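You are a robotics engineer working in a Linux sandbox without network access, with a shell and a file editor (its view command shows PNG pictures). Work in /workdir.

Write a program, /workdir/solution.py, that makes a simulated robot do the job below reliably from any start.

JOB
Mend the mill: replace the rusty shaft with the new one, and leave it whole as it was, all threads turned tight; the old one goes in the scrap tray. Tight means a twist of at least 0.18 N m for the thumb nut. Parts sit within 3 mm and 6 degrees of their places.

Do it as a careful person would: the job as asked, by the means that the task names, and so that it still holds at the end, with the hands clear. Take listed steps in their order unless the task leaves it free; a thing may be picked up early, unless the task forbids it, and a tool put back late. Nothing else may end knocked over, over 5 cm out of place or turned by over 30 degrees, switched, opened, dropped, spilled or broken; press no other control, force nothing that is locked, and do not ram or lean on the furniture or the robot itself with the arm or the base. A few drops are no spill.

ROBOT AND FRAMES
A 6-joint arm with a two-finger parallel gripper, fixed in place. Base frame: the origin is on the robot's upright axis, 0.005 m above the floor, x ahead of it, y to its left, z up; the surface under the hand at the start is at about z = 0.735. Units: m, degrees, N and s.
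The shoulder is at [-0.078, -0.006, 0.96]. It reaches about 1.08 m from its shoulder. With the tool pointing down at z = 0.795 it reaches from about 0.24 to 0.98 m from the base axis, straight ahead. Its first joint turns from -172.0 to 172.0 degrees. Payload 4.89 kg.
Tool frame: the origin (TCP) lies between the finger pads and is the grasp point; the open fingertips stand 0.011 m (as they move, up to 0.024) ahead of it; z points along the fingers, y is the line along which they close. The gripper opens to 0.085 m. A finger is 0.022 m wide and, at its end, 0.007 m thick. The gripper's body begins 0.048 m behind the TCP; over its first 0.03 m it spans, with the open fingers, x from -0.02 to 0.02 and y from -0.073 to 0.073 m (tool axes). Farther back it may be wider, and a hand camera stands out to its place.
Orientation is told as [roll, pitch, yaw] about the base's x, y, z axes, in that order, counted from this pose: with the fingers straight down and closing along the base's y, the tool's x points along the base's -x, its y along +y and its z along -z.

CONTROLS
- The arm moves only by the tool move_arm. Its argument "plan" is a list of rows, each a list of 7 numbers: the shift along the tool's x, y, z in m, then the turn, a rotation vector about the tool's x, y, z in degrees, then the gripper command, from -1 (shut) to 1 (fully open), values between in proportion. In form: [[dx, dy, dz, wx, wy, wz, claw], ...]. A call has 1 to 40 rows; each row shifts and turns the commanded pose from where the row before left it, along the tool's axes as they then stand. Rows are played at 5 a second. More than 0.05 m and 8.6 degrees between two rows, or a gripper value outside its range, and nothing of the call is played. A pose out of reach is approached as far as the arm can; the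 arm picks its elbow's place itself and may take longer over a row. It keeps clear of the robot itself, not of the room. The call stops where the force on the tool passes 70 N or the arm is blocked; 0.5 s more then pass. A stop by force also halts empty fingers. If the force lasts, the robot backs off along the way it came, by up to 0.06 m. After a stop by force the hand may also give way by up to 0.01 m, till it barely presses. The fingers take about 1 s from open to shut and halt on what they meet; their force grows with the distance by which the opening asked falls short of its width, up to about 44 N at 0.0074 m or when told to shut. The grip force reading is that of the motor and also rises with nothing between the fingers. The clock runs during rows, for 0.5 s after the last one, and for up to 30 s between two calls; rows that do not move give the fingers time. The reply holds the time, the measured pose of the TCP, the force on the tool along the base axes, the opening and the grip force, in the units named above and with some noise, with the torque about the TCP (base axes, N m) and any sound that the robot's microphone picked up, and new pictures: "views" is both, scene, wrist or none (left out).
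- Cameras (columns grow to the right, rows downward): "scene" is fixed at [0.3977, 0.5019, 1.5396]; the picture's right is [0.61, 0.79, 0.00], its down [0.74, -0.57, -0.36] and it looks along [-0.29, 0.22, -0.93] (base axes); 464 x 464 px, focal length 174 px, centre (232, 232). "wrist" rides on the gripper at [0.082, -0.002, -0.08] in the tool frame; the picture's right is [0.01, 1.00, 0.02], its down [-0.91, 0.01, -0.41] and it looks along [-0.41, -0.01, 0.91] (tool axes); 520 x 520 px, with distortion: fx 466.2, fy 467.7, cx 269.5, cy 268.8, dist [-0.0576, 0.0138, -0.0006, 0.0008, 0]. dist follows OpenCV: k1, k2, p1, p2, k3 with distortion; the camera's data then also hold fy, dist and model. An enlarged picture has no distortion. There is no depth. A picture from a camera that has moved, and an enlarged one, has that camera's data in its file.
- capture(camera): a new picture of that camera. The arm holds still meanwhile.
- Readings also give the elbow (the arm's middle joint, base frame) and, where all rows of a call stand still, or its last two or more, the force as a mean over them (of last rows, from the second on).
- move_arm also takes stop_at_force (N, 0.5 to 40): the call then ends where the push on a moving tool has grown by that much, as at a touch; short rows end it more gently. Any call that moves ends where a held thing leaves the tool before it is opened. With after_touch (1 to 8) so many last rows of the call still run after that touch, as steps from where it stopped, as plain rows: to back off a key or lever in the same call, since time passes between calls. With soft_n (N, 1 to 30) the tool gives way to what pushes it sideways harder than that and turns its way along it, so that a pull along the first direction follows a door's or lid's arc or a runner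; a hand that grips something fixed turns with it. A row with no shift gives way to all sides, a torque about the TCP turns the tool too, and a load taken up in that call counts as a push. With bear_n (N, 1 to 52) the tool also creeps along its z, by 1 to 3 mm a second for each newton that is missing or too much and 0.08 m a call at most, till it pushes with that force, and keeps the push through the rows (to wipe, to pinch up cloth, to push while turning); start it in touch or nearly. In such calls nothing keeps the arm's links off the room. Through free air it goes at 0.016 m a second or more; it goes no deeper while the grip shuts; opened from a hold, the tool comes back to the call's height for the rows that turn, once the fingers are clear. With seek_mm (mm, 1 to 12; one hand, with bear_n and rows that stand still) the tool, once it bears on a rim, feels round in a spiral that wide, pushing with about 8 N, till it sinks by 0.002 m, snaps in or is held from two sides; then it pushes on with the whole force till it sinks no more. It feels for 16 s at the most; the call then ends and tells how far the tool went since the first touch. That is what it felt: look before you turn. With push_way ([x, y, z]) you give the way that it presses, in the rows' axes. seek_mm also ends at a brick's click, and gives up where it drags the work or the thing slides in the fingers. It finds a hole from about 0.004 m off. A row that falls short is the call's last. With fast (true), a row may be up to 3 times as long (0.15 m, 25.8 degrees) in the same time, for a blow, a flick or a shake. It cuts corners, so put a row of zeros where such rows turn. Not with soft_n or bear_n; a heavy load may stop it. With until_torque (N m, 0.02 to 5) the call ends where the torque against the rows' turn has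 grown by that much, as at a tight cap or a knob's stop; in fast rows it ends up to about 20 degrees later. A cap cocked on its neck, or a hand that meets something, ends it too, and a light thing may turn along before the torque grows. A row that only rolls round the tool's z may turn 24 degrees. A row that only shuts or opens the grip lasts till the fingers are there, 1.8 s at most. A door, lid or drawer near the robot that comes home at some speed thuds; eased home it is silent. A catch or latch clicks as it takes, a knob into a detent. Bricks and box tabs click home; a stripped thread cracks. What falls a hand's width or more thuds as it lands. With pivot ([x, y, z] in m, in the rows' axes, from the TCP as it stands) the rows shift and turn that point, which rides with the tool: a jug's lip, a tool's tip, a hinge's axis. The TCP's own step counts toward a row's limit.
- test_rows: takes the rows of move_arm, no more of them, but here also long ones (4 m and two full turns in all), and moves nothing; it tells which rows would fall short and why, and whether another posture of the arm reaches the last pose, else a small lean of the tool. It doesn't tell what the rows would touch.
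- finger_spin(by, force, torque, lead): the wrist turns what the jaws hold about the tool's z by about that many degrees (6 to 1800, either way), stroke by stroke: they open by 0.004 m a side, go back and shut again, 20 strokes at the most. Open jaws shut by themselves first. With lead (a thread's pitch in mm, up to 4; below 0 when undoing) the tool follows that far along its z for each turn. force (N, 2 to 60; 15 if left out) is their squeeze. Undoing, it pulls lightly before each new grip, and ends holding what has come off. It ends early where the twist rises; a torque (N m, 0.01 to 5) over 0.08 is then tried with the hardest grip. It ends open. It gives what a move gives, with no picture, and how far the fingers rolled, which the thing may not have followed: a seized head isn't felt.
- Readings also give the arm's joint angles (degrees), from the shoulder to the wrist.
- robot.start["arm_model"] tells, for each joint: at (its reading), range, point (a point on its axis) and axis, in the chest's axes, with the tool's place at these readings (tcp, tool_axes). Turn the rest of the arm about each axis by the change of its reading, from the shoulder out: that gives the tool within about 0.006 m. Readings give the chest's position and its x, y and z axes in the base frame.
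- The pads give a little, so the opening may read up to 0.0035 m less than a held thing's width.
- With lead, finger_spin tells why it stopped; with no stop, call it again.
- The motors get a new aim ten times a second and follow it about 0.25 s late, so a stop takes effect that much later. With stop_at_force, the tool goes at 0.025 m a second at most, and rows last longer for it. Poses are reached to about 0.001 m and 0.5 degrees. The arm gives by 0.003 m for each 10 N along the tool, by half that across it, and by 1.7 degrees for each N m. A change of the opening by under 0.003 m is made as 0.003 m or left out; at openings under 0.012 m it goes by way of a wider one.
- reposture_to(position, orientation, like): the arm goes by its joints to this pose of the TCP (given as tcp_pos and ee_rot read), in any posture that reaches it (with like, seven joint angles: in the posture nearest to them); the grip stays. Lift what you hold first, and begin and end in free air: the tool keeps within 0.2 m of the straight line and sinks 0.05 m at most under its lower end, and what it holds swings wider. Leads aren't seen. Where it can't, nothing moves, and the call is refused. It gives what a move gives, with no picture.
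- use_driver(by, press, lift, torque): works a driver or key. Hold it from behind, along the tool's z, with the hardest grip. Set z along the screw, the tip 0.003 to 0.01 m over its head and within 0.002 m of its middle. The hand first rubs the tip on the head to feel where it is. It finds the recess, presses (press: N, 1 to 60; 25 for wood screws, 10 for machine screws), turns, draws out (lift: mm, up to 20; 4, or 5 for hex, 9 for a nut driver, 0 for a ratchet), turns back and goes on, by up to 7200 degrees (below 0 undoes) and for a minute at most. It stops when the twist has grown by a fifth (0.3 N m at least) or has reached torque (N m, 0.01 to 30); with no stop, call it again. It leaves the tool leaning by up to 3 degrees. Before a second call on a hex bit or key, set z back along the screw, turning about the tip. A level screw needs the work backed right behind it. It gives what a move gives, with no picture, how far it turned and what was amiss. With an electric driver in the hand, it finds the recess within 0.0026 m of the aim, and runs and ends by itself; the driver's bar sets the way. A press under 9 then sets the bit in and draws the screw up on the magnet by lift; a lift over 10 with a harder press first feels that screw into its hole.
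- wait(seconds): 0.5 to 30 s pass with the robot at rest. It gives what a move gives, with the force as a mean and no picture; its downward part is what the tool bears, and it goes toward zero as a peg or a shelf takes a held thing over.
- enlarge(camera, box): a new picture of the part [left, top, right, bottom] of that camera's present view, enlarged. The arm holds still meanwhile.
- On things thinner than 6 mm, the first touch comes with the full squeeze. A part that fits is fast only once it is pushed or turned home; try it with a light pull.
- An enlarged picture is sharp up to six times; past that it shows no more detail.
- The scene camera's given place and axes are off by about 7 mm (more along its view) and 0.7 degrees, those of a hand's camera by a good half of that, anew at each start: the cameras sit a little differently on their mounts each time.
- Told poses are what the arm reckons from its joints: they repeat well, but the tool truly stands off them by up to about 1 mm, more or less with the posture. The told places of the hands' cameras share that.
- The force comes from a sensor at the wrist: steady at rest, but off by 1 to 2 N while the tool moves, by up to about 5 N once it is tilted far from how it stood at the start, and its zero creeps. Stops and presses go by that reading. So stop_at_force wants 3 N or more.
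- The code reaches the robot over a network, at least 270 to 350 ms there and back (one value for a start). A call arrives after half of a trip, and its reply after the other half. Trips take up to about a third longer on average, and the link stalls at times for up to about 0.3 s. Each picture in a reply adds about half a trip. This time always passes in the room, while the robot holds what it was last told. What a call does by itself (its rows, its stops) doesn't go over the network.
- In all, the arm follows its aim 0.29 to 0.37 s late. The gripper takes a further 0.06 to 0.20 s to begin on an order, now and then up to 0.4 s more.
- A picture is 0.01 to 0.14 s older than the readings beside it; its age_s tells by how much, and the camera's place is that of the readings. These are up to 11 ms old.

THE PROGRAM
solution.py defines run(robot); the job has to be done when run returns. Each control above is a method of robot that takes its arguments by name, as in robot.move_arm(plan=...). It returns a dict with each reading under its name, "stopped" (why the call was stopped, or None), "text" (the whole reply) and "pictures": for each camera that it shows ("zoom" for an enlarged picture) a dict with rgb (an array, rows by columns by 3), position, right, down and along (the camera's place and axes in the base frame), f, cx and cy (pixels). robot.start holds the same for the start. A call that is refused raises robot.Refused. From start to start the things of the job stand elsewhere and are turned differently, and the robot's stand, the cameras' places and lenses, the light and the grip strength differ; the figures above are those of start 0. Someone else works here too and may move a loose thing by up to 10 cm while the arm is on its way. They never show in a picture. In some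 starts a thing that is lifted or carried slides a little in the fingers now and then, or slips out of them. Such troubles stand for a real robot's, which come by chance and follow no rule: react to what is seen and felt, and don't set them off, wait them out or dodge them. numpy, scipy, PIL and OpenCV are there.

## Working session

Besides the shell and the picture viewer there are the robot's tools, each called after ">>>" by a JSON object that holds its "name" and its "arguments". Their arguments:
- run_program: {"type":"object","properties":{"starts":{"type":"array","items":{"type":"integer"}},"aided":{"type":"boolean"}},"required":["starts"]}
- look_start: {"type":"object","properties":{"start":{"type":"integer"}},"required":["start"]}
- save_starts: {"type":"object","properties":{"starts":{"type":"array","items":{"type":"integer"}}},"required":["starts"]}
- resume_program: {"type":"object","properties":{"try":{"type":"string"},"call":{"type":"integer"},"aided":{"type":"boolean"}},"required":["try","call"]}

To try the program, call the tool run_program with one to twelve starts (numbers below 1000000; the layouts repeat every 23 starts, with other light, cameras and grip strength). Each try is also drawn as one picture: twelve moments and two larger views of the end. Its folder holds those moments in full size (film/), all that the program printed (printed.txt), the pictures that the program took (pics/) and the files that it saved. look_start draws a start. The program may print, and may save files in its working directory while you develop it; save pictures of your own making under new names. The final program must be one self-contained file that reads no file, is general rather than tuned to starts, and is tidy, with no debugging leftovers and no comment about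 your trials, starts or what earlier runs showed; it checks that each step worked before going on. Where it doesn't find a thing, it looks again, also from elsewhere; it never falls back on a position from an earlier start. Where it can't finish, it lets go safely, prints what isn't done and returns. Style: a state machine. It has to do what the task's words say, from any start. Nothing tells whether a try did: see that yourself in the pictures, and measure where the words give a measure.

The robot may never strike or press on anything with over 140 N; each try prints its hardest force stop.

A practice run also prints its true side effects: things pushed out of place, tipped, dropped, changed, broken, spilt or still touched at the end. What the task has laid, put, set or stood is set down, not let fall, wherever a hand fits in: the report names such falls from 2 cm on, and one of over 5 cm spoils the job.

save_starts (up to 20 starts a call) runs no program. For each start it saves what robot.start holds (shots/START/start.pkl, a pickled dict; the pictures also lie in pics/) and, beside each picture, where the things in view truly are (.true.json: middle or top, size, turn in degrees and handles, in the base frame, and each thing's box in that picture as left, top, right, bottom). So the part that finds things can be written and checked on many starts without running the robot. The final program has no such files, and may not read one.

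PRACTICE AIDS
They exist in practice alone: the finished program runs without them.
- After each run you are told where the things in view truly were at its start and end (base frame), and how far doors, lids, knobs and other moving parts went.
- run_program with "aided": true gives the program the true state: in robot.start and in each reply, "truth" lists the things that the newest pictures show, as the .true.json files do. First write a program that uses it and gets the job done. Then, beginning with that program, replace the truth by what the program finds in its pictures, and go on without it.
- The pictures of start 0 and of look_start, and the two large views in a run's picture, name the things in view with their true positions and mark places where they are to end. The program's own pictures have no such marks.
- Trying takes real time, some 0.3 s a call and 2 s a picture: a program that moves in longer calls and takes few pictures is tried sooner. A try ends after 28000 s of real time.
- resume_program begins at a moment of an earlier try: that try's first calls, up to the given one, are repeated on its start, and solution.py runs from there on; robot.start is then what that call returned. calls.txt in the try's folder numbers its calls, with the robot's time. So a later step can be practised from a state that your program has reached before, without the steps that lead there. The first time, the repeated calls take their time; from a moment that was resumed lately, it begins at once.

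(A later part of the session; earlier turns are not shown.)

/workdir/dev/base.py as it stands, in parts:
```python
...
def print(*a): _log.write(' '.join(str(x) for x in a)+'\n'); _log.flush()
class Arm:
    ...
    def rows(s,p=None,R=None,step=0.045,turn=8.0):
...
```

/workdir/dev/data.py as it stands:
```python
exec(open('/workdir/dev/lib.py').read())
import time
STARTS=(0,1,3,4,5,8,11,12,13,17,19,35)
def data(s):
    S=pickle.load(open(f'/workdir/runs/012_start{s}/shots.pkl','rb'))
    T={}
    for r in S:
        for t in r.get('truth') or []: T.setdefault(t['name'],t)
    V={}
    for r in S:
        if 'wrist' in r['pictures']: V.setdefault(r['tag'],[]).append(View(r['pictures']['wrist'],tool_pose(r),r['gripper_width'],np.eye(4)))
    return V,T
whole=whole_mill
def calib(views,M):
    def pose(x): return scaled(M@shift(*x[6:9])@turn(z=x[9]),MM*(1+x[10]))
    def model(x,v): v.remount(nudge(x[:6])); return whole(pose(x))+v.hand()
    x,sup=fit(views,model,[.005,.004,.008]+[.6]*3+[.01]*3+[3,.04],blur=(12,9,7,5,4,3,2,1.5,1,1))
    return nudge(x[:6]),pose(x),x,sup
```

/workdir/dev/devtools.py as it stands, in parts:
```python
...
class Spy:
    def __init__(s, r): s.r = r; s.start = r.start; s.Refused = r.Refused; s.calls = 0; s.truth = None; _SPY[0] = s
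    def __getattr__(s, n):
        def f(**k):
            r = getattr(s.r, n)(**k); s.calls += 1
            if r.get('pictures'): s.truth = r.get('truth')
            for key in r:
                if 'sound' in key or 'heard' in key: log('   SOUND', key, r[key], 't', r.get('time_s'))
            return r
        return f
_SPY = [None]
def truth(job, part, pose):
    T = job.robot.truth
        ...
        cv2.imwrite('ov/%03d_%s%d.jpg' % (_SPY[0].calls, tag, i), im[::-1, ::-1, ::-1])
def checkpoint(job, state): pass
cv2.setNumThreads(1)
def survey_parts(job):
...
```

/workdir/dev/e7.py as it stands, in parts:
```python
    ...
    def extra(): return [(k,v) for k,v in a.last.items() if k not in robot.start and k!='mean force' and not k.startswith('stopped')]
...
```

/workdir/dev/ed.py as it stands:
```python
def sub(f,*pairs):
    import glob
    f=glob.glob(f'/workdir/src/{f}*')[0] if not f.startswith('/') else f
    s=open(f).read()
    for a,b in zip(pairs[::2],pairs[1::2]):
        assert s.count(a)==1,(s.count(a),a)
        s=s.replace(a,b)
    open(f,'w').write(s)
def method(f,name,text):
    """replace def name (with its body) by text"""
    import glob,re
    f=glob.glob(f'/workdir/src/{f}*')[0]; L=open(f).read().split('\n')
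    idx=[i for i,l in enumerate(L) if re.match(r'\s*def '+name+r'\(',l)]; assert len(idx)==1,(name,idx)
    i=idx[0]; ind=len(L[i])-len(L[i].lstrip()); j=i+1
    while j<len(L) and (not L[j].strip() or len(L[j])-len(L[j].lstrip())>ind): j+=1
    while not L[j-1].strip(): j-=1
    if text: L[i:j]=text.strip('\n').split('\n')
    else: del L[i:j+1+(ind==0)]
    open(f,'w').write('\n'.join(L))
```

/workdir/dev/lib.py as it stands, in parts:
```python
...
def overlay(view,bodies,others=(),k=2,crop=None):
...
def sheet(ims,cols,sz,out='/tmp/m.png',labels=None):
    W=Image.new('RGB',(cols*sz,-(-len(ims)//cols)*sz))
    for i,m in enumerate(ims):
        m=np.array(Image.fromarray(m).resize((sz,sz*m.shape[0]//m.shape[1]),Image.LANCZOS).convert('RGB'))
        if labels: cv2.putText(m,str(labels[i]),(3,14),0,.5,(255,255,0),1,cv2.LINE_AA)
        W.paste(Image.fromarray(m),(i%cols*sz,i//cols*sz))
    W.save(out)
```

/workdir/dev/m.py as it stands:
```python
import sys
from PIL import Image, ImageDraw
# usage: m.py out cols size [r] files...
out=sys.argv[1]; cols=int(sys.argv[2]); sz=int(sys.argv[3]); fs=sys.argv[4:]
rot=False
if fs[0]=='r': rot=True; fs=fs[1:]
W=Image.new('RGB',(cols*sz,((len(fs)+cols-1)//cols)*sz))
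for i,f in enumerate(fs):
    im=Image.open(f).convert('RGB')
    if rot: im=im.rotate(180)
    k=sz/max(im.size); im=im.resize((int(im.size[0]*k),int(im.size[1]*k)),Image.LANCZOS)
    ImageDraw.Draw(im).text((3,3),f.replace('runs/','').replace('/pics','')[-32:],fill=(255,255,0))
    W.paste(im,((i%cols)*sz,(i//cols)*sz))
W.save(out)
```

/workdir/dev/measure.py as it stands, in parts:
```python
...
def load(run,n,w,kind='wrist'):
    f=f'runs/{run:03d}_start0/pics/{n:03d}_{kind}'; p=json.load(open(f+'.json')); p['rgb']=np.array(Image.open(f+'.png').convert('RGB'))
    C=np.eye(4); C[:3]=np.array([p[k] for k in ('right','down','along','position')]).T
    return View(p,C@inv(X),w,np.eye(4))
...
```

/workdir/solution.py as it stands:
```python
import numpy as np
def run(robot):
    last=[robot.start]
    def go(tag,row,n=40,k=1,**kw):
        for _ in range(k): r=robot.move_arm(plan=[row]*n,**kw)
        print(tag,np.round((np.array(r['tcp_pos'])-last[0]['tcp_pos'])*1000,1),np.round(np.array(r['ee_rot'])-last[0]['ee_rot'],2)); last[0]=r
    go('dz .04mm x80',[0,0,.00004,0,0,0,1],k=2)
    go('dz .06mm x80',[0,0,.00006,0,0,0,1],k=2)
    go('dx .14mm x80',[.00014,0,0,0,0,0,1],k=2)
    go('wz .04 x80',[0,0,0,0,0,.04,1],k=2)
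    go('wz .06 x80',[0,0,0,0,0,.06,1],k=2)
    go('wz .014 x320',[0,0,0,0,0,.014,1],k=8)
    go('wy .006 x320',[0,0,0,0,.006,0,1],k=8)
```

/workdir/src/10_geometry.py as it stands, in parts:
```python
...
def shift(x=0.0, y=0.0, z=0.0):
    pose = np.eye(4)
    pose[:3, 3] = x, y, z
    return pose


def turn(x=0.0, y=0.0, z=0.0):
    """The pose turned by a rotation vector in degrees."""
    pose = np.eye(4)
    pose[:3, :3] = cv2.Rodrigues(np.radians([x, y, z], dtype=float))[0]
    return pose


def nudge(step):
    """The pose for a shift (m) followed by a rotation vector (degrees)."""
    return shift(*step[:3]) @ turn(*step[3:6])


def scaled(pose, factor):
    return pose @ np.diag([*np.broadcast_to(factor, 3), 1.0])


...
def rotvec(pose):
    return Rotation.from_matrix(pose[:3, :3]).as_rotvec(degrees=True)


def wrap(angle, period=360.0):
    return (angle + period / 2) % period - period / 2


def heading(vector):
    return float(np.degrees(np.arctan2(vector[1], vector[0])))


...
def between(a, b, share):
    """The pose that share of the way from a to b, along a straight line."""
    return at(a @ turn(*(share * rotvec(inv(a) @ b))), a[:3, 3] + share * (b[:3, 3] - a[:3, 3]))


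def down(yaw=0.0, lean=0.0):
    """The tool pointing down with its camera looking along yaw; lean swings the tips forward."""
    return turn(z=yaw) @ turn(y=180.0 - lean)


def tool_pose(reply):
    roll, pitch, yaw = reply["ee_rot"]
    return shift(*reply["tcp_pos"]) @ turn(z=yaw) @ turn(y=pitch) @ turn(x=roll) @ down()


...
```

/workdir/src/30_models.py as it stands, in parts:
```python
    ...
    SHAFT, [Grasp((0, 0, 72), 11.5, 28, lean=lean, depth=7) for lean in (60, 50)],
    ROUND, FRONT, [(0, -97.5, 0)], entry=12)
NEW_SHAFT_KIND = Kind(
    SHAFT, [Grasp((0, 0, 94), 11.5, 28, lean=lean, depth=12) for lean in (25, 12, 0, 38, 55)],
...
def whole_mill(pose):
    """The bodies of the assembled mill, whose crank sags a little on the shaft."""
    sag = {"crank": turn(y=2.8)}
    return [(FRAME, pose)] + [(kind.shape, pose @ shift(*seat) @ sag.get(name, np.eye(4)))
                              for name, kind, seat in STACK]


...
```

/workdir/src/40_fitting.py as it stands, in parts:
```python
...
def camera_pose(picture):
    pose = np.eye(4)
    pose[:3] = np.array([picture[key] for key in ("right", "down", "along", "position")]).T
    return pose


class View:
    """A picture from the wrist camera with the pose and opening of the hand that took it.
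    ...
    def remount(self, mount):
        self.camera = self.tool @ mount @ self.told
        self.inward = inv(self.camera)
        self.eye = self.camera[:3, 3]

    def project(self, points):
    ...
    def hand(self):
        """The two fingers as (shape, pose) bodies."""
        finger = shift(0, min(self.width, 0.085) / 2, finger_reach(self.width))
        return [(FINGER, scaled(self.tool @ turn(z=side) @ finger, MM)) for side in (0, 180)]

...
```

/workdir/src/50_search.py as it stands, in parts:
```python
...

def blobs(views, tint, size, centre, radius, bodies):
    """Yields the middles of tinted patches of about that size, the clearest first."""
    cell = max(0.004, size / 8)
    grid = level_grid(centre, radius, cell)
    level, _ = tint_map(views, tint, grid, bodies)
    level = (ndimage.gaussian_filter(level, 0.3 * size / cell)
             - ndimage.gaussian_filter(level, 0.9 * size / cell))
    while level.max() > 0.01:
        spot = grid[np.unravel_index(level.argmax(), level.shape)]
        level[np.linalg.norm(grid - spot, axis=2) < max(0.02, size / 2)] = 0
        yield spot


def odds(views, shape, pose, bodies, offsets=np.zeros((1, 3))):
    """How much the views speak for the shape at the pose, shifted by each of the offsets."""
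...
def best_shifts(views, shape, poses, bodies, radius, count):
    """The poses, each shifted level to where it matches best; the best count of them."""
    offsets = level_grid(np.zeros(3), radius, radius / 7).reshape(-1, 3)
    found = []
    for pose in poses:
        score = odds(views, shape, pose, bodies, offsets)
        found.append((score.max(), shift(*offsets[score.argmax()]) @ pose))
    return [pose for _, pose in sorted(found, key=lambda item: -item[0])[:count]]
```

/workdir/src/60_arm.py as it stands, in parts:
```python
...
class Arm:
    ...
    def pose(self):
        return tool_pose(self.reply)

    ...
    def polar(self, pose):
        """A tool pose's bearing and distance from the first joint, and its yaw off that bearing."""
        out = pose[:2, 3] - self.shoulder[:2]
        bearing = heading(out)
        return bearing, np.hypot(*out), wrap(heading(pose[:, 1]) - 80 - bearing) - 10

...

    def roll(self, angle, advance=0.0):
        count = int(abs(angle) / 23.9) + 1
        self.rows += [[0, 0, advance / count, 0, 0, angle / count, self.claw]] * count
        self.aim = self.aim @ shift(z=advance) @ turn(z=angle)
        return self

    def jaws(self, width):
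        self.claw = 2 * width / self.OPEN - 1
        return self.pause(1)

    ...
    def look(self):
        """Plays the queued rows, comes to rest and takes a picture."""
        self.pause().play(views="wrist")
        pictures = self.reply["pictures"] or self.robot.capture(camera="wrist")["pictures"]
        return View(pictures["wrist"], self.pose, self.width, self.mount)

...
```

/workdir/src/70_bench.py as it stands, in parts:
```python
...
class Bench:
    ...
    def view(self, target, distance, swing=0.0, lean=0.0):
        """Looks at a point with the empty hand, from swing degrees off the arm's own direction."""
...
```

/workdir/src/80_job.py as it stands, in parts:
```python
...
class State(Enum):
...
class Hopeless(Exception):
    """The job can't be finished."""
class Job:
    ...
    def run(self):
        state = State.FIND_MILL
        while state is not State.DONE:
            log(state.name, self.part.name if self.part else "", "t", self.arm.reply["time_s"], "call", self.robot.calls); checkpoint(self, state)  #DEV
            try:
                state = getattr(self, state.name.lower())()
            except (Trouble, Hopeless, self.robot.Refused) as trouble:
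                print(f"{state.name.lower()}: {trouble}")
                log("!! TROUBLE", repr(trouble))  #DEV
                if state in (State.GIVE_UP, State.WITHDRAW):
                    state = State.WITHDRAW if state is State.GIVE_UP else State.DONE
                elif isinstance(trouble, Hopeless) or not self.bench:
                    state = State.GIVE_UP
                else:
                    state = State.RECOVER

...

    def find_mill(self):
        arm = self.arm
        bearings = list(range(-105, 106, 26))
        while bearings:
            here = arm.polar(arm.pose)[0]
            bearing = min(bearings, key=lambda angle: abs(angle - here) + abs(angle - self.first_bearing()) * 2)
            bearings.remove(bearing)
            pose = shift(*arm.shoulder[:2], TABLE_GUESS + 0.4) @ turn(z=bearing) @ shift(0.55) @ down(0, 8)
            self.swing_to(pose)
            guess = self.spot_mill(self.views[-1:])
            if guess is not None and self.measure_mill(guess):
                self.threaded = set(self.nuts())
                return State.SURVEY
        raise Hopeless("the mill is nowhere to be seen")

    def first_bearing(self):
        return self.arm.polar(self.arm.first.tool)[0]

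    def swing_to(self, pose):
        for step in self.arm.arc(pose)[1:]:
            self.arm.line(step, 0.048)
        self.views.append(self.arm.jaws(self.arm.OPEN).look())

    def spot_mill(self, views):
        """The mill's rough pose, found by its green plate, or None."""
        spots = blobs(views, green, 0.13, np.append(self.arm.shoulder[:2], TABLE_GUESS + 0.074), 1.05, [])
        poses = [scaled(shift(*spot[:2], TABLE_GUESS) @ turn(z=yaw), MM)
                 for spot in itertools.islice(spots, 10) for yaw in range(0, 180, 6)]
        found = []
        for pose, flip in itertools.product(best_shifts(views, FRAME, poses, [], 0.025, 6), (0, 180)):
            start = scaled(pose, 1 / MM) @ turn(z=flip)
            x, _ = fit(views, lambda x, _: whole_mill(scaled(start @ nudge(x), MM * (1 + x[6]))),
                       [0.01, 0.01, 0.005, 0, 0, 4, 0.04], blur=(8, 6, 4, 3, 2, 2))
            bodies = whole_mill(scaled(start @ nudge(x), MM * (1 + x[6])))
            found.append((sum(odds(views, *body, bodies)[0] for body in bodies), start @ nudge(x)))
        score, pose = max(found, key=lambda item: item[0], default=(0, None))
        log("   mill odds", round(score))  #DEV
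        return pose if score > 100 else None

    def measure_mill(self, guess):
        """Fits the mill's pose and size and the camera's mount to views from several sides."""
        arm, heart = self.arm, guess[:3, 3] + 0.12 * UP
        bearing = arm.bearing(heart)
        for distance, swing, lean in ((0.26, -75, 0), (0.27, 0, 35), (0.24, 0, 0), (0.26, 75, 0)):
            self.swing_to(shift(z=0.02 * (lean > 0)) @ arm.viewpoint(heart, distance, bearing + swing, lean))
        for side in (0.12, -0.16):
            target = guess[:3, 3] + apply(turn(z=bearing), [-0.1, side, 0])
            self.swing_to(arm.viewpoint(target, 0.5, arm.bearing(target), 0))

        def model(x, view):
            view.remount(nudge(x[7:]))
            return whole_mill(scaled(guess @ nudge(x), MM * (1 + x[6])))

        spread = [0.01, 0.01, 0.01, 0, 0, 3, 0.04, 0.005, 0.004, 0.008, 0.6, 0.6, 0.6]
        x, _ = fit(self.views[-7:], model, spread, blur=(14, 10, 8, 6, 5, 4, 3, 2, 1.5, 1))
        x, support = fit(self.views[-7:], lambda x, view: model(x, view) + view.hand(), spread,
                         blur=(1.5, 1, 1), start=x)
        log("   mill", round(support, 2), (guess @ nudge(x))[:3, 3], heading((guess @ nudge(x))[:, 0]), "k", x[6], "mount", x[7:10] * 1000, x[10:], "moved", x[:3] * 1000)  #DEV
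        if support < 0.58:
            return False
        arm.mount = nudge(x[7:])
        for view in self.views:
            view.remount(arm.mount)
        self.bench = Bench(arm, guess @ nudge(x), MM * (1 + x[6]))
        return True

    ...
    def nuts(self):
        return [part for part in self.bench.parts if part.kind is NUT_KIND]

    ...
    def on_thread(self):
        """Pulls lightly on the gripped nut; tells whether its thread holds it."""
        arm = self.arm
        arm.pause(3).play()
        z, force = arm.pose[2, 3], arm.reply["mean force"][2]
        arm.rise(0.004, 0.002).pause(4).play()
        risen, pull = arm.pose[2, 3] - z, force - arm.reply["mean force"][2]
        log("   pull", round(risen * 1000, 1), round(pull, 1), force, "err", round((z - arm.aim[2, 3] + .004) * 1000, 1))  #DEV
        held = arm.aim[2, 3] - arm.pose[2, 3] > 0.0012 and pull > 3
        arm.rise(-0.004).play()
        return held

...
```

```bash
cd /workdir
cat > /tmp/e.py <<'EOF'
import sys; sys.path.insert(0,'/workdir/dev'); sys.dont_write_bytecode=True
from ed import *
method('60','line','''
    def row(self, pose):
        """Queues one row to a pose. The robot reads rows to 0.1 mm and 0.01 degrees."""
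        move = inv(self.aim) @ pose
        step = [*np.round(move[:3, 3], 4), *np.round(rotvec(move), 2)]
        self.rows.append([*step, self.claw])
        self.aim = self.aim @ nudge(step)

    def line(self, pose, step=0.04):
        start, move = self.aim, inv(self.aim) @ pose
        count = int(max(np.linalg.norm(move[:3, 3]) / step, np.linalg.norm(rotvec(move)) / 8.4)) + 1
        for share in np.arange(1, count + 1) / count:
            self.row(between(start, pose, share))
        return self
''')
method('60','roll','''
    def roll(self, angle, advance=0.0):
        start, count = self.aim, int(abs(angle) / 23.9) + 1
        for share in np.arange(1, count + 1) / count:
            self.row(start @ shift(z=share * advance) @ turn(z=share * angle))
        return self
''')
sub('30','ROUND, FRONT, [(0, -97.5, 0)], entry=12)\nNEW','ROUND, FRONT, [(0, 97.5, 0)], entry=12)\nNEW','[(0, -97.5, 0)]','[(0, 97.5, 0)]')
sub('80','''        state = State.FIND_MILL
        while''','''        state = State.FIND_MILL
        state = restore(self, state)  #DEV
        while''')
sub('/workdir/dev/devtools.py','''    def __init__(s, r): s.r = r; s.start = r.start; s.Refused = r.Refused; s.calls = 0; s.truth = None; _SPY[0] = s
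''','''    def __init__(s, r):
        s.r = r; s.start = r.start; s.Refused = r.Refused; s.calls = 0; s.truth = None; _SPY[0] = s
        s.out = open('replies.pkl', 'wb')
        if RESUME:
            old = load_replies(RESUME[0]); s.start = old[0]; s.calls = RESUME[1]
            for i in range(s.calls + 1): s.keep(i, old[i].get('_call'), old[i])
        else: s.keep(0, None, r.start)
    def keep(s, i, call, r):
        pics = {k: dict(p, rgb=cv2.imencode('.png', p['rgb'], [cv2.IMWRITE_PNG_COMPRESSION, 1])[1]) for k, p in (r.get('pictures') or {}).items()}
        pickle.dump(dict(r, pictures=pics, _call=call), s.out); s.out.flush()
''','''r = getattr(s.r, n)(**k); s.calls += 1''','''r = getattr(s.r, n)(**k); s.calls += 1; s.keep(s.calls, (n, k), r)''',
'''def checkpoint(job, state): pass
''','''def load_replies(run):
    out = []
    with open('/workdir/runs/%s/replies.pkl' % run, 'rb') as f:
        while True:
            try: r = pickle.load(f)
            except EOFError: return out
            for p in r['pictures'].values(): p['rgb'] = cv2.imdecode(p['rgb'], 1)
            out.append(r)
def _mkview(png, d):
    v = View.__new__(View); v.__dict__.update(d); v.rgb = cv2.imdecode(png, 1)
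    v.tone = np.log(cv2.GaussianBlur(v.rgb.astype(np.float32), (0, 0), 0.7) + 20); return v
_PNG = {}
class _P(pickle.Pickler):
    def persistent_id(s, o):
        if isinstance(o, Spy): return 'robot'
        if isinstance(o, Enum): return type(o).__name__ + '.' + o.name
        if isinstance(o, (type, Kind, Shape)) or o is _mkview:
            for k, v in globals().items():
                if v is o and getattr(o, '__module__', __name__) == Job.__module__: return k
    def reducer_override(s, o):
        if isinstance(o, View):
            if id(o) not in _PNG: _PNG[id(o)] = (o, cv2.imencode('.png', o.rgb)[1])
            return _mkview, (_PNG[id(o)][1], {k: v for k, v in o.__dict__.items() if np.size(v) < 1000})
        return NotImplemented
class _U(pickle.Unpickler):
    def persistent_load(s, k): return _SPY[0] if k == 'robot' else eval(k)
def checkpoint(job, state):
    if job.arm.rows or state.name in ('CHOOSE',): return
    os.makedirs('ck', exist_ok=True); name = 'ck/%03d.pkl' % job.robot.calls
    if os.path.exists(name): return
    keep = job.arm.reply; job.arm.reply = dict(keep, pictures={})
    try: _P(open(name, 'wb')).dump((state, job.__dict__))
    except Exception as e: log('checkpoint failed', repr(e))
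    job.arm.reply = keep
def load_checkpoint(run, call): return _U(open('/workdir/runs/%s/ck/%03d.pkl' % (run, call), 'rb')).load()
def restore(job, state):
    if not RESUME: return state
    state, d = load_checkpoint(*RESUME); fresh = job.arm.__dict__; job.__dict__.update(d)
    for k, v in fresh.items(): job.arm.__dict__.setdefault(k, v)
    return state
RESUME = None
''')
EOF
python3 /tmp/e.py
cat > dev/build.sh <<'EOF'
#!/bin/sh
# build.sh [final | resume RUN CALL]: concatenate src into solution.py (with or without the logging lines)
cd /workdir
if [ "$1" = final ]; then cat src/*.py | grep -v '#DEV' > solution.py
else (cat src/*.py; cat dev/devtools.py; [ "$1" = resume ] && echo "RESUME = ('$2', $3)"; [ -f dev/extra.py ] && cat dev/extra.py) > solution.py; fi
python3 -c "import ast;ast.parse(open('/workdir/solution.py').read())" && wc -l solution.py
EOF
cat >> dev/lib.py <<'EOF'
exec(open('/workdir/dev/devtools.py').read())
np.set_printoptions(precision=3,suppress=True,linewidth=200,formatter=None)
def log(*a): print(*a)
def picviews(run,first,last):
    """wrist views from a run's pics folder (tool pose from the told mount)"""
    out=[]
    def pic(f):
        p=json.load(open(f[:-3]+'json')); p['rgb']=np.array(Image.open(f).convert('RGB')); return p
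    fs=sorted(glob.glob(f'/workdir/runs/{run}/pics/*_wrist.png'))
    st=pickle.load(open('/workdir/shots/%s/start.pkl'%run.split('start')[1],'rb'))
    told=inv(tool_pose(st))@camera_pose(st['pictures']['wrist'])
    for f in fs[first:last]:
        p=pic(f); out.append(View(p,camera_pose(p)@inv(told),0.085,np.eye(4)))
    return out
EOF
cat > /tmp/t.py <<'EOF'
exec(open('/workdir/dev/lib.py').read())
import time
def calibrate(views,guess):
    t=time.time()
    def model(x, view):
        view.remount(nudge(x[7:]))
        return whole_mill(scaled(guess @ nudge(x), MM * (1 + x[6])))
    spread = [0.02, 0.02, 0.02, 0, 0, 3, 0.04, 0.005, 0.004, 0.008, 0.6, 0.6, 0.6]
    ray=guess[:3,3]+.1*UP-views[0].eye; ray/=ray[2]
    for dz in (-.012,0,.012):
        st=np.zeros(13); st[:3]=guess[:3,:3].T@ray*dz
        x,s=fit(views,model,spread,blur=(14, 10, 8, 6, 5, 4, 3, 2, 1.5, 1),start=st)
        print('  ',dz,round(s,2),(guess@nudge(x))[:3,3],x[6],x[7:10]*1000,round(time.time()-t,1))
        x,s=fit(views,model,spread,blur=(6, 5, 4, 3, 2, 1.5, 1),start=x)
        print('      again',round(s,2),(guess@nudge(x))[:3,3],x[6],x[7:10]*1000,round(time.time()-t,1))
    return x,model
V=picviews('014_start17',1,8)
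j=Job.__new__(Job)
class A: shoulder=np.array([.06,0,.96])
j.arm=A
g=j.spot_mill(V[:1]); print(g[:3,3],heading(g[:,0]))
x,model=calibrate(V,g)
sheet([overlay(v,model(x,v),crop=30) for v in V[:6]],3,500)
EOF
python3 /tmp/t.py; grep -h -A0 'rusty' shots/17/pics/*scene*.true.json | python3 -c "
import json,sys
for t in json.load(sys.stdin)['things']: print(t)"
```

```text
   mill odds -17
{'name': 'new shaft', 'centre': [0.664, 0.62, 0.804], 'size': [0.036, 0.036, 0.113], 'yaw': 113.0, 'tilt': 0, 'foot_top_z': [0.748, 0.861], 'box': [188, 200, 197, 223]}
{'name': 'ring burr', 'centre': [0.424, 0.711, 0.83], 'size': [0.05, 0.05, 0.022], 'yaw': -48.0, 'tilt': 0, 'foot_top_z': [0.819, 0.841], 'box': [147, 254, 164, 271]}
{'name': 'brass hopper', 'centre': [0.423, 0.711, 0.856], 'size': [0.086, 0.084, 0.045], 'yaw': -48.0, 'tilt': 1, 'foot_top_z': [0.833, 0.88], 'box': [135, 242, 166, 270]}
{'name': 'bridge bar', 'centre': [0.423, 0.711, 0.883], 'size': [0.131, 0.022, 0.008], 'yaw': -48.0, 'tilt': 1, 'foot_top_z': [0.878, 0.889], 'box': [127, 239, 171, 269]}
{'name': 'spacer collar', 'centre': [0.423, 0.711, 0.897], 'size': [0.021, 0.021, 0.019], 'yaw': -48.0, 'tilt': 1, 'foot_top_z': [0.887, 0.906], 'box': [144, 248, 153, 254]}
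{'name': 'mill crank', 'centre': [0.448, 0.684, 0.926], 'size': [0.092, 0.022, 0.042], 'yaw': -48.0, 'tilt': 2, 'foot_top_z': [0.904, 0.949], 'box': [141, 222, 172, 251]}
{'name': 'thumb nut', 'centre': [0.388, 0.751, 0.893], 'size': [0.024, 0.023, 0.013], 'yaw': -48.0, 'tilt': 0, 'foot_top_z': [0.886, 0.9], 'box': [126, 256, 137, 265]}
{'name': 'thumb nut', 'centre': [0.459, 0.671, 0.895], 'size': [0.024, 0.023, 0.013], 'yaw': 153.0, 'tilt': 0, 'foot_top_z': [0.888, 0.901], 'box': [161, 236, 169, 243]}
{'name': 'rusty shaft', 'centre': [0.423, 0.711, 0.864], 'size': [0.036, 0.036, 0.113], 'yaw': -48.0, 'tilt': 0, 'foot_top_z': [0.808, 0.921], 'box': [144, 243, 160, 265]}
{'name': 'scrap tray', 'top': [0.629, 0.426, 0.751], 'size': [0.157, 0.095], 'yaw': -32.0}
{'name': 'scrap tray', 'centre': [0.629, 0.426, 0.766], 'size': [0.171, 0.109, 0.037], 'yaw': -32.0, 'tilt': 0, 'foot_top_z': [0.748, 0.784], 'box': [220, 203, 263, 245]}
{'name': 'wooden block', 'centre': [0.547, 0.618, 0.762], 'size': [0.065, 0.065, 0.028], 'yaw': -58.0, 'tilt': 0, 'foot_top_z': [0.748, 0.776], 'box': [179, 231, 204, 255]}Traceback (most recent call last):
  File "/tmp/t.py", line 21, in <module>
    g=j.spot_mill(V[:1]); print(g[:3,3],heading(g[:,0]))
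                                ~^^^^^^
TypeError: 'NoneType' object is not subscriptable
```

View /tmp/m.png

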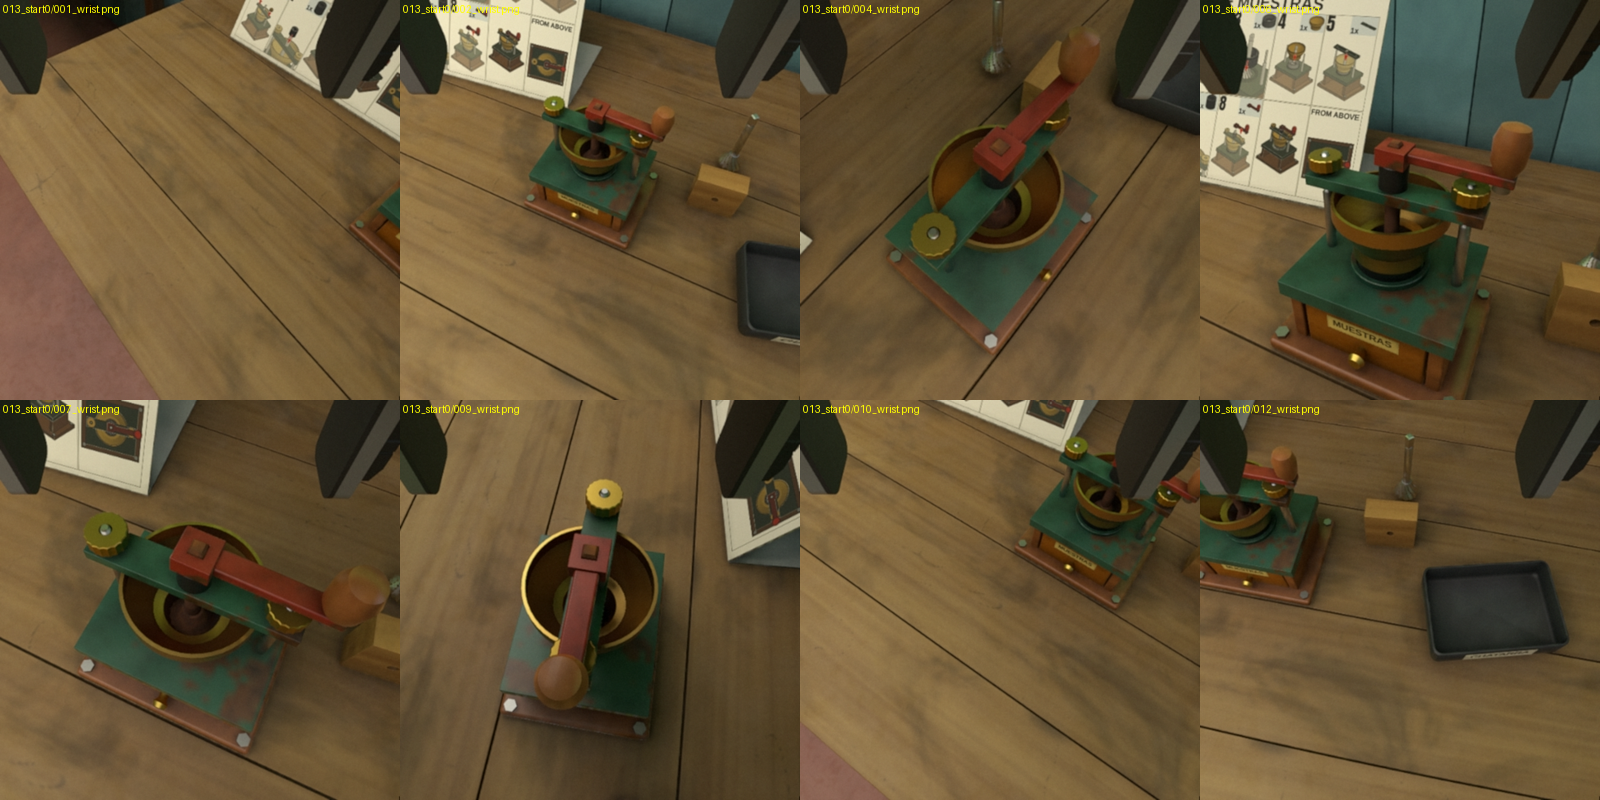

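```bash
cd /workdir && ls runs/014_start17/pics/*.png | tr '\n' ' ' | sed 's/runs.014_start17.pics.//g'; python3 dev/m.py /tmp/m.png 4 330 r $(ls runs/014_start17/pics/*wrist.png | head -8)
```

```text
000_scene.png 000_wrist.png 001_wrist.png 002_wrist.png 004_wrist.png 005_wrist.png 007_wrist.png 008_wrist.png 010_wrist.png 011_wrist.png 013_wrist.png 015_wrist.png 017_wrist.png 019_wrist.png 020_wrist.png 022_wrist.png 023_wrist.png 025_wrist.png 026_wrist.png 028_wrist.png 030_wrist.png 032_wrist.png 034_wrist.png 
```

View /tmp/m.png

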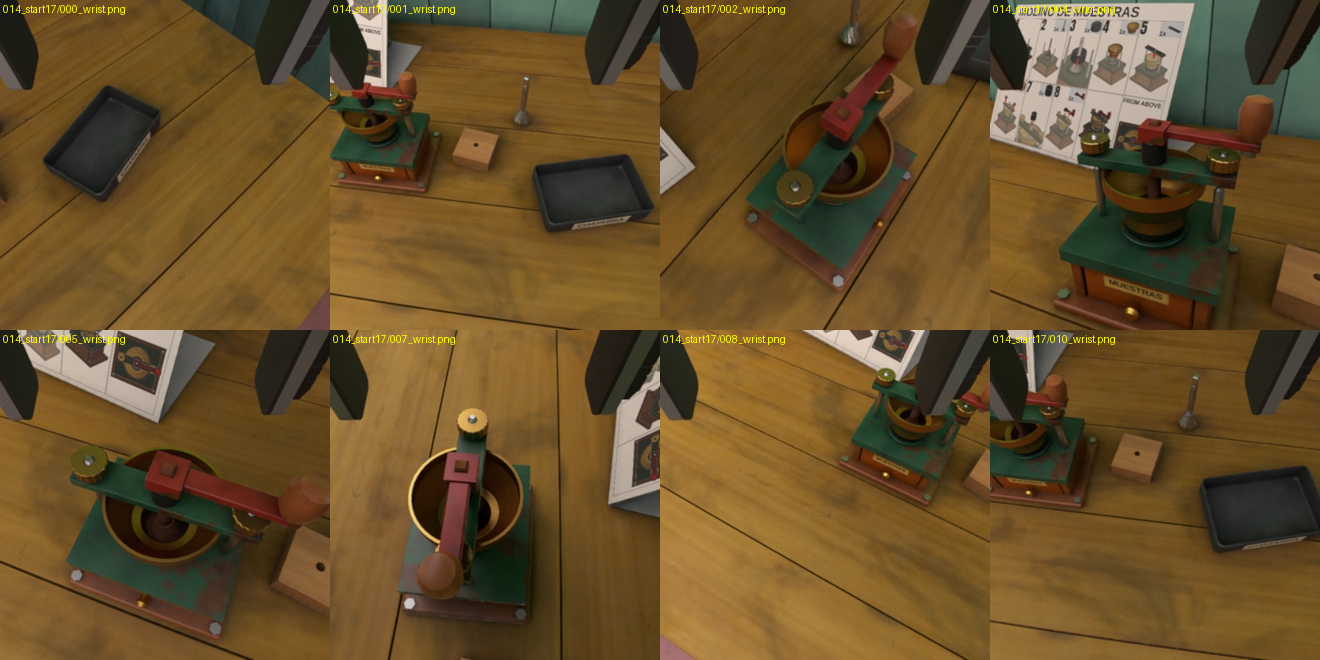

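```bash
cd /workdir && cat > /tmp/t.py <<'EOF'
exec(open('/workdir/dev/lib.py').read())
V=picviews('014_start17',1,8)
for sh in ([.06,0],[.063,.004],[.068,.008],[.055,.01]):
    spots = list(itertools.islice(blobs(V[:1], green, 0.13, np.append(sh, TABLE_GUESS + 0.074), 1.05, []),10)); print(np.array(spots)[:3,:2].tolist())
    poses = [scaled(shift(*spot[:2], TABLE_GUESS) @ turn(z=yaw), MM) for spot in spots for yaw in range(0, 180, 6)]
    for p in best_shifts(V[:1], FRAME, poses, [], 0.025, 6): print('   ',p[:3,3],heading(p[:,0]),odds(V[:1],FRAME,p,[]))
    j=Job.__new__(Job)
    class A: shoulder=np.array([*sh,.96])
    j.arm=A
    g=j.spot_mill(V[:1])
EOF
python3 /tmp/t.py
```

```text
[[0.9375, 0.78], [0.8887499999999999, 0.82875], [0.8400000000000001, 0.8775000000000001]]
    [0.692 1.078 0.735] 59.99999999999999 [4.915]
    [0.695 1.078 0.735] 54.0 [-3.63]
    [0.692 1.081 0.735] 66.0 [-1.212]
    [0.667 1.078 0.735] 150.0 [-40.386]
    [0.67  1.071 0.735] 144.0 [-66.673]
    [0.67  1.081 0.735] 156.0 [-58.201]
   mill odds -17
[[0.9405000000000001, 0.784], [0.89175, 0.83275], [0.843, 0.8815000000000001]]
    [0.691 1.078 0.735] 59.99999999999999 [5.186]
    [0.691 1.082 0.735] 66.0 [-2.258]
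    [0.695 1.078 0.735] 54.0 [-8.177]
    [0.413 0.726 0.735] 138.0 [-91.431]
    [0.67  1.078 0.735] 150.0 [-33.445]
    [0.413 0.73  0.735] 132.0 [-77.398]
   mill odds 361
[[0.9455, 0.77175], [0.8967499999999999, 0.8205], [0.8480000000000001, 0.8692500000000001]]
    [0.418 0.732 0.735] 126.0 [-28.013]
    [0.418 0.721 0.735] 132.0 [-22.322]
    [0.418 0.721 0.735] 138.0 [-38.91]
    [0.694 1.082 0.735] 59.99999999999999 [12.618]
    [0.669 1.079 0.735] 150.0 [-33.031]
    [0.694 1.075 0.735] 54.0 [-11.887]
   mill odds 362
[[0.9487500000000001, 0.77375], [0.9, 0.8225], [0.8512500000000001, 0.8712500000000001]]
    [0.421 0.727 0.735] 132.0 [35.846]
    [0.421 0.723 0.735] 138.0 [-0.929]
    [0.421 0.73  0.735] 126.0 [-5.437]
    [0.421 0.723 0.735] 144.0 [-43.696]
    [0.694 1.077 0.735] 59.99999999999999 [3.259]
    [0.669 1.077 0.735] 150.0 [-36.074]
   mill odds 362
```

```bash
cd /workdir && cat > /tmp/e.py <<'EOF'
import sys; sys.path.insert(0,'/workdir/dev'); sys.dont_write_bytecode=True
from ed import *
sub('50','''def blobs(views, tint, size, centre, radius, bodies):
    """Yields the middles of tinted patches of about that size, the clearest first."""''','''def blobs(views, tint, size, centre, radius, bodies, surround=1.0):
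    """Yields the middles of tinted patches of about that size, the clearest first.

    surround weighs how much the same tint nearby counts against a patch.
    """''','- ndimage.gaussian_filter(level, 0.9','- surround * ndimage.gaussian_filter(level, 0.9',
'radius, radius / 7).reshape','radius, min(radius / 7, 0.003)).reshape')
sub('80','TABLE_GUESS + 0.074), 1.05, [])','TABLE_GUESS + 0.074), 1.05, [], 2)','islice(spots, 10) for yaw in range(0, 180, 6)]','islice(spots, 3) for yaw in range(0, 180, 5)]','[], 0.025, 6)','[], 0.045, 5)')
EOF
python3 /tmp/e.py; cat > /tmp/t.py <<'EOF'
exec(open('/workdir/dev/data.py').read())
j=Job.__new__(Job)
class A: shoulder=np.array([.06,0,.96])
j.arm=A
def log(*a): print(a[-1],end=' ')
for s in STARTS:
    V,T=data(s); c=np.array(T['rusty shaft']['centre']); print('\n',s,end=': ')
    for v in V['sweep'] if 'sweep' in V else []:
        px=v.project(c-[0,0,.04])
        if not np.all((px>-150)&(px<670)): continue
        t=time.time(); g=j.spot_mill([v]); print(px.round().astype(int), None if g is None else (np.round((g[:2,3]-c[:2])*1000).astype(int),round(wrap(heading(g[:,0])-T['bridge bar']['yaw']))),'%.0fs'%(time.time()-t),end=' | ')
print(V.keys())
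EOF
python3 /tmp/t.py
```

```text
 0: -106 [-63 309] None 1s | 498 [345 386] (array([-2,  3]), 0) 5s | 
 1: 389 [ 83 299] (array([ 0, -3]), 1) 5s | 456 [401 306] (array([-8,  0]), 1) 5s | 
 3: 450 [305 408] (array([7, 5]), 0) 5s | 
 4: 40 [562 301] None 3s | 369 [140 340] (array([3, 3]), 0) 5s | 
 5: 43 [ 21 380] None 4s | 
 8: -47 [-68 397] None 1s | 
 11: 427 [109 347] (array([5, 1]), -1) 5s | 169 [524 286] (array([-3,  5]), 0) 3s | 
 12: 88 [105 374] None 3s | 60 [486 328] None 3s | 
 13: 409 [421 279] (array([-2,  7]), 1) 4s | 
 17: -537 [558 355] None 3s | 253 [123 389] (array([10, 17]), 0) 4s | 
 19: -306 [627 250] None 4s | 480 [259 343] (array([7, 7]), 0) 5s | 
 35: 342 [346 350] (array([2, 2]), -1) 4s | 6 [-25 336] None 1s | dict_keys(['sweep', 'table', 'calib'])
```

```bash
cd /workdir && cat > /tmp/t.py <<'EOF'
exec(open('/workdir/dev/lib.py').read())
import time
def calibrate(views,guess):
    t=time.time()
    def model(x, view):
        view.remount(nudge(x[7:]))
        return whole_mill(scaled(guess @ nudge(x), MM * (1 + x[6])))
    spread = [0.02, 0.02, 0.02, 0, 0, 3, 0.04, 0.005, 0.004, 0.008, 0.6, 0.6, 0.6]
    ray=guess[:3,3]+.1*UP-views[0].eye; ray/=ray[2]
    for dz in (-.012,0,.012):
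        st=np.zeros(13); st[:3]=guess[:3,:3].T@ray*dz
        x,s=fit(views,model,spread,blur=(14, 10, 8, 6, 5, 4, 3, 2, 1.5, 1),start=st)
        print('  ',dz,round(s,2),(guess@nudge(x))[:3,3],x[6].round(3),x[7:10]*1000,x[10:],round(time.time()-t,1))
        x,s=fit(views,model,spread,blur=(6, 5, 4, 3, 2, 1.5, 1),start=x)
        print('      again',round(s,2),(guess@nudge(x))[:3,3],x[6].round(3),x[7:10]*1000,round(time.time()-t,1))
    return x,model
V=picviews('014_start17',1,8)
j=Job.__new__(Job)
class A: shoulder=np.array([.06,0,.96])
j.arm=A
g=j.spot_mill(V[:1]); print(g[:3,3],heading(g[:,0]))
x,model=calibrate(V,g)
sheet([overlay(v,model(x,v),crop=10) for v in V[1:5]],2,700)
EOF
python3 /tmp/t.py
```

```text
   mill odds 362
[0.424 0.73  0.735] -47.67526209542871
   -0.012 0.36 [0.431 0.728 0.74 ] -0.056 [ -5.599 -10.134  -0.119] [-1.275 -0.266 -0.194] 1.5
      again 0.36 [0.432 0.728 0.74 ] -0.054 [ -6.459 -10.79   -0.847] 2.5
   0 0.5 [0.426 0.721 0.753] -0.024 [-9.211 -0.164 -0.83 ] [-0.096  0.465  0.183] 4.0
      again 0.49 [0.426 0.722 0.753] -0.023 [-9.945  0.189 -1.541] 4.9
   0.012 0.66 [0.424 0.711 0.75 ] -0.041 [-0.832 -3.315  8.318] [-0.27   0.165  0.301] 6.4
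      again 0.66 [0.424 0.711 0.75 ] -0.041 [-0.834 -3.317  8.317] 7.3
```

View /tmp/m.png

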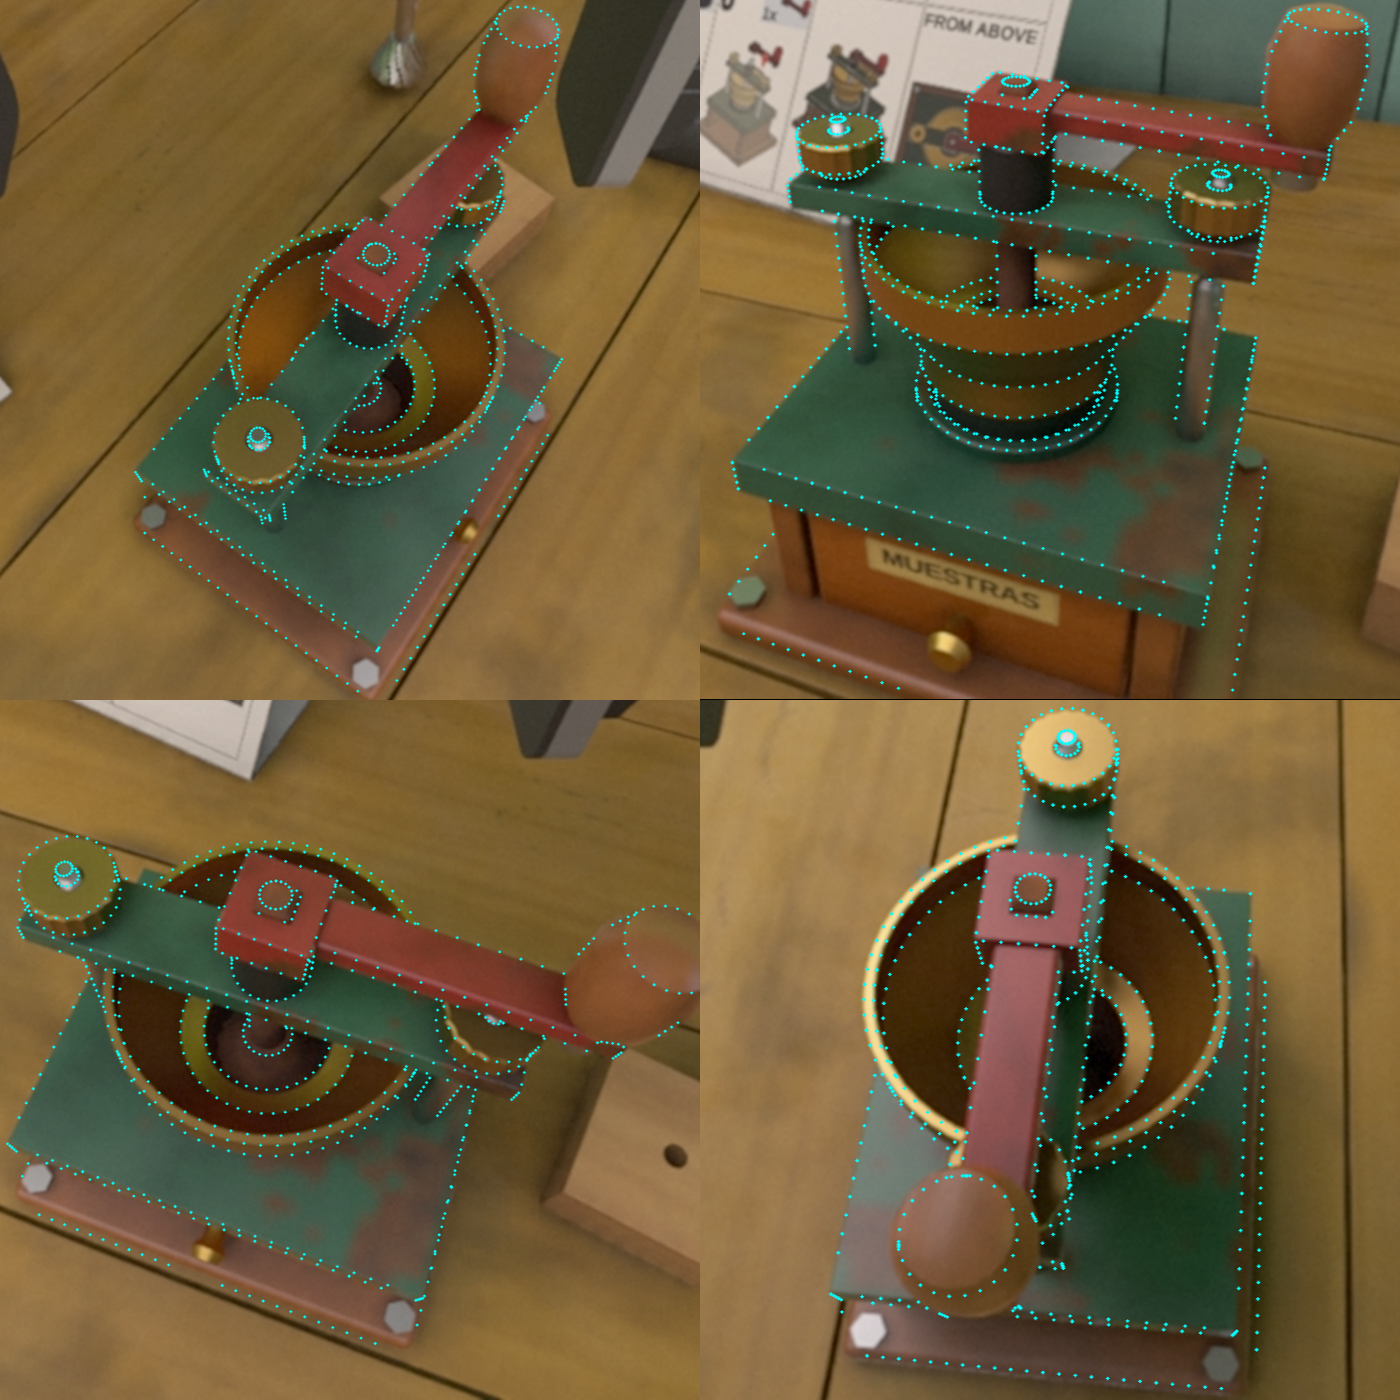

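```bash
cd /workdir && cat > /tmp/t.py <<'EOF'
exec(open('/workdir/dev/lib.py').read())
import time
def log(*a): pass
j=Job.__new__(Job)
class A: shoulder=np.array([.06,0,.96])
j.arm=A
for s in (17,0,1,4,12,13):
    V=picviews('014_start%d'%s,1,10)
    n=open(f'runs/014_start{s}/log.txt').read().split('   mill 0')[0].count('odds')
    views=V[n-1:n+6]; guess=j.spot_mill(views[:1])
    def model(x, view):
        view.remount(nudge(x[7:]))
        return whole_mill(scaled(guess @ nudge(x), MM * (1 + x[6])))
    ray=guess[:3,3]+.1*UP-views[0].eye; ray/=ray[2]
    spread = np.array([0.02, 0.02, 0.02, 0, 0, 3, 0.04, 0.005, 0.004, 0.008, 0.6, 0.6, 0.6])
    out=[];out2=[]
    for dz in (-.02,-.015,-.01,-.005,0,.005,.01,.015,.02):
        st=np.zeros(13); st[:3]=guess[:3,:3].T@ray*dz
        x,su=fit(views,model,spread,blur=(14, 10, 8, 6, 5, 4, 3, 2, 1.5, 1),start=st); out.append(su)
        x,su=fit(views,model,spread*np.r_[np.ones(6),.2*np.ones(7)],blur=(16,12,9,7),start=st)
        x,su=fit(views,model,spread,blur=(6, 5, 4, 3, 2, 1.5, 1),start=x); out2.append(su)
    print(s,np.round(out,2),np.round(out2,2))
EOF
python3 /tmp/t.py
```

```text
17 [0.31 0.35 0.35 0.42 0.5  0.66 0.66 0.66 0.66] [0.33 0.35 0.37 0.49 0.66 0.66 0.66 0.66 0.66]
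0 [0.52 0.71 0.71 0.71 0.71 0.71 0.71 0.71 0.71] [0.71 0.71 0.71 0.71 0.71 0.71 0.71 0.71 0.71]
1 [0.5  0.71 0.76 0.76 0.76 0.76 0.76 0.76 0.64] [0.69 0.76 0.76 0.76 0.76 0.76 0.76 0.76 0.76]
4 [0.35 0.37 0.73 0.73 0.73 0.73 0.73 0.73 0.73] [0.36 0.54 0.73 0.73 0.73 0.73 0.73 0.73 0.73]
12 [0.36 0.38 0.51 0.76 0.76 0.76 0.76 0.76 0.76] [0.38 0.38 0.76 0.76 0.76 0.76 0.76 0.76 0.76]
13 [0.37 0.69 0.69 0.69 0.69 0.69 0.69 0.69 0.69] [0.53 0.69 0.69 0.69 0.69 0.69 0.69 0.69 0.68]
```

```bash
cd /workdir && cat > /tmp/e.py <<'EOF'
import sys; sys.path.insert(0,'/workdir/dev'); sys.dont_write_bytecode=True
from ed import *
method('80','find_mill','''
    def find_mill(self):
        """Sweeps the camera over the table, and faces each green patch that may be the mill."""
        arm = self.arm
        first = arm.polar(arm.pose)[0]
        for bearing in sorted(range(-100, 101, 25), key=lambda angle: abs(angle - first)):
            spots = self.green_spots(self.sweep_to(bearing, 8))
            if spots:
                distance = np.hypot(*(spots[0] - arm.shoulder)[:2])
                lean = np.degrees(np.arctan2(distance - 0.47, 0.4)) - 24
                guess = self.spot_mill(self.sweep_to(np.clip(arm.bearing(spots[0]), -100, 100), lean))
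                if guess is not None and self.measure_mill(guess):
                    self.threaded = set(self.nuts())
                    return State.SURVEY
        raise Hopeless("the mill is nowhere to be seen")
''')
method('80','first_bearing','''
    def sweep_to(self, bearing, lean):
        above_base = shift(*self.arm.shoulder[:2], TABLE_GUESS + 0.4)
        return self.swing_to(above_base @ turn(z=bearing) @ shift(0.55) @ down(0, lean))
''')
method('80','swing_to','''
    def swing_to(self, pose):
        for step in self.arm.arc(pose)[1:]:
            self.arm.line(step, 0.048)
        self.views.append(self.arm.jaws(self.arm.OPEN).look())
        return self.views[-1]

    def green_spots(self, view):
        centre = np.append(self.arm.shoulder[:2], TABLE_GUESS + 0.074)
        return list(itertools.islice(blobs([view], green, 0.13, centre, 1.05, [], surround=2), 3))
''')
method('80','spot_mill','''
    def spot_mill(self, view):
        """The mill's rough pose, found by its green plate, or None."""
        poses = [scaled(shift(*spot[:2], TABLE_GUESS) @ turn(z=yaw), MM)
                 for spot in self.green_spots(view) for yaw in range(0, 180, 5)]
        found = []
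        for pose, flip in itertools.product(best_shifts([view], FRAME, poses, [], 0.045, 5), (0, 180)):
            start = scaled(pose, 1 / MM) @ turn(z=flip)
            x, _ = fit([view], lambda x, _: whole_mill(scaled(start @ nudge(x), MM * (1 + x[6]))),
                       [0.01, 0.01, 0.005, 0, 0, 4, 0.04], blur=(8, 6, 4, 3, 2, 2))
            bodies = whole_mill(scaled(start @ nudge(x), MM * (1 + x[6])))
            found.append((sum(odds([view], *body, bodies)[0] for body in bodies), start @ nudge(x)))
        score, pose = max(found, key=lambda item: item[0], default=(0, None))
        log("   mill odds", round(score))  #DEV
        return pose if score > 100 else None
''')
sub('80','''        spread = [0.01, 0.01, 0.01, 0, 0, 3, 0.04, 0.005, 0.004, 0.008, 0.6, 0.6, 0.6]
        x, _ = fit(self.views[-7:], model, spread, blur=(14, 10, 8, 6, 5, 4, 3, 2, 1.5, 1))
        x, support = fit(self.views[-7:], lambda x, view: model(x, view) + view.hand(), spread,
                         blur=(1.5, 1, 1), start=x)
''','''        views, found = self.views[-7:], []
        spread = np.array([0.02, 0.02, 0.02, 0, 0, 3, 0.04, 0.005, 0.004, 0.008, 0.6, 0.6, 0.6])
        ray = (heart - views[0].eye) @ guess[:3, :3]
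        for height in (-0.012, 0.004, 0.02):
            x = np.append(ray * height / ray[2], np.zeros(10))
            x, _ = fit(views, model, np.append(spread[:6], spread[6:] / 5), blur=(16, 12, 9, 7), start=x)
            found.append(fit(views, model, spread, blur=(6, 5, 4, 3, 2, 1.5, 1), start=x))
        x, support = fit(views, lambda x, view: model(x, view) + view.hand(), spread,
                         blur=(1.5, 1, 1), start=max(found, key=lambda item: item[1])[0])
''','if support < 0.58:','if support < 0.53:',
'held = arm.aim[2, 3] - arm.pose[2, 3] > 0.0012 and pull > 3','held = pull > 3 and risen < 0.003')
EOF
python3 /tmp/e.py; dev/build.sh
```

```text
1610 solution.py
```

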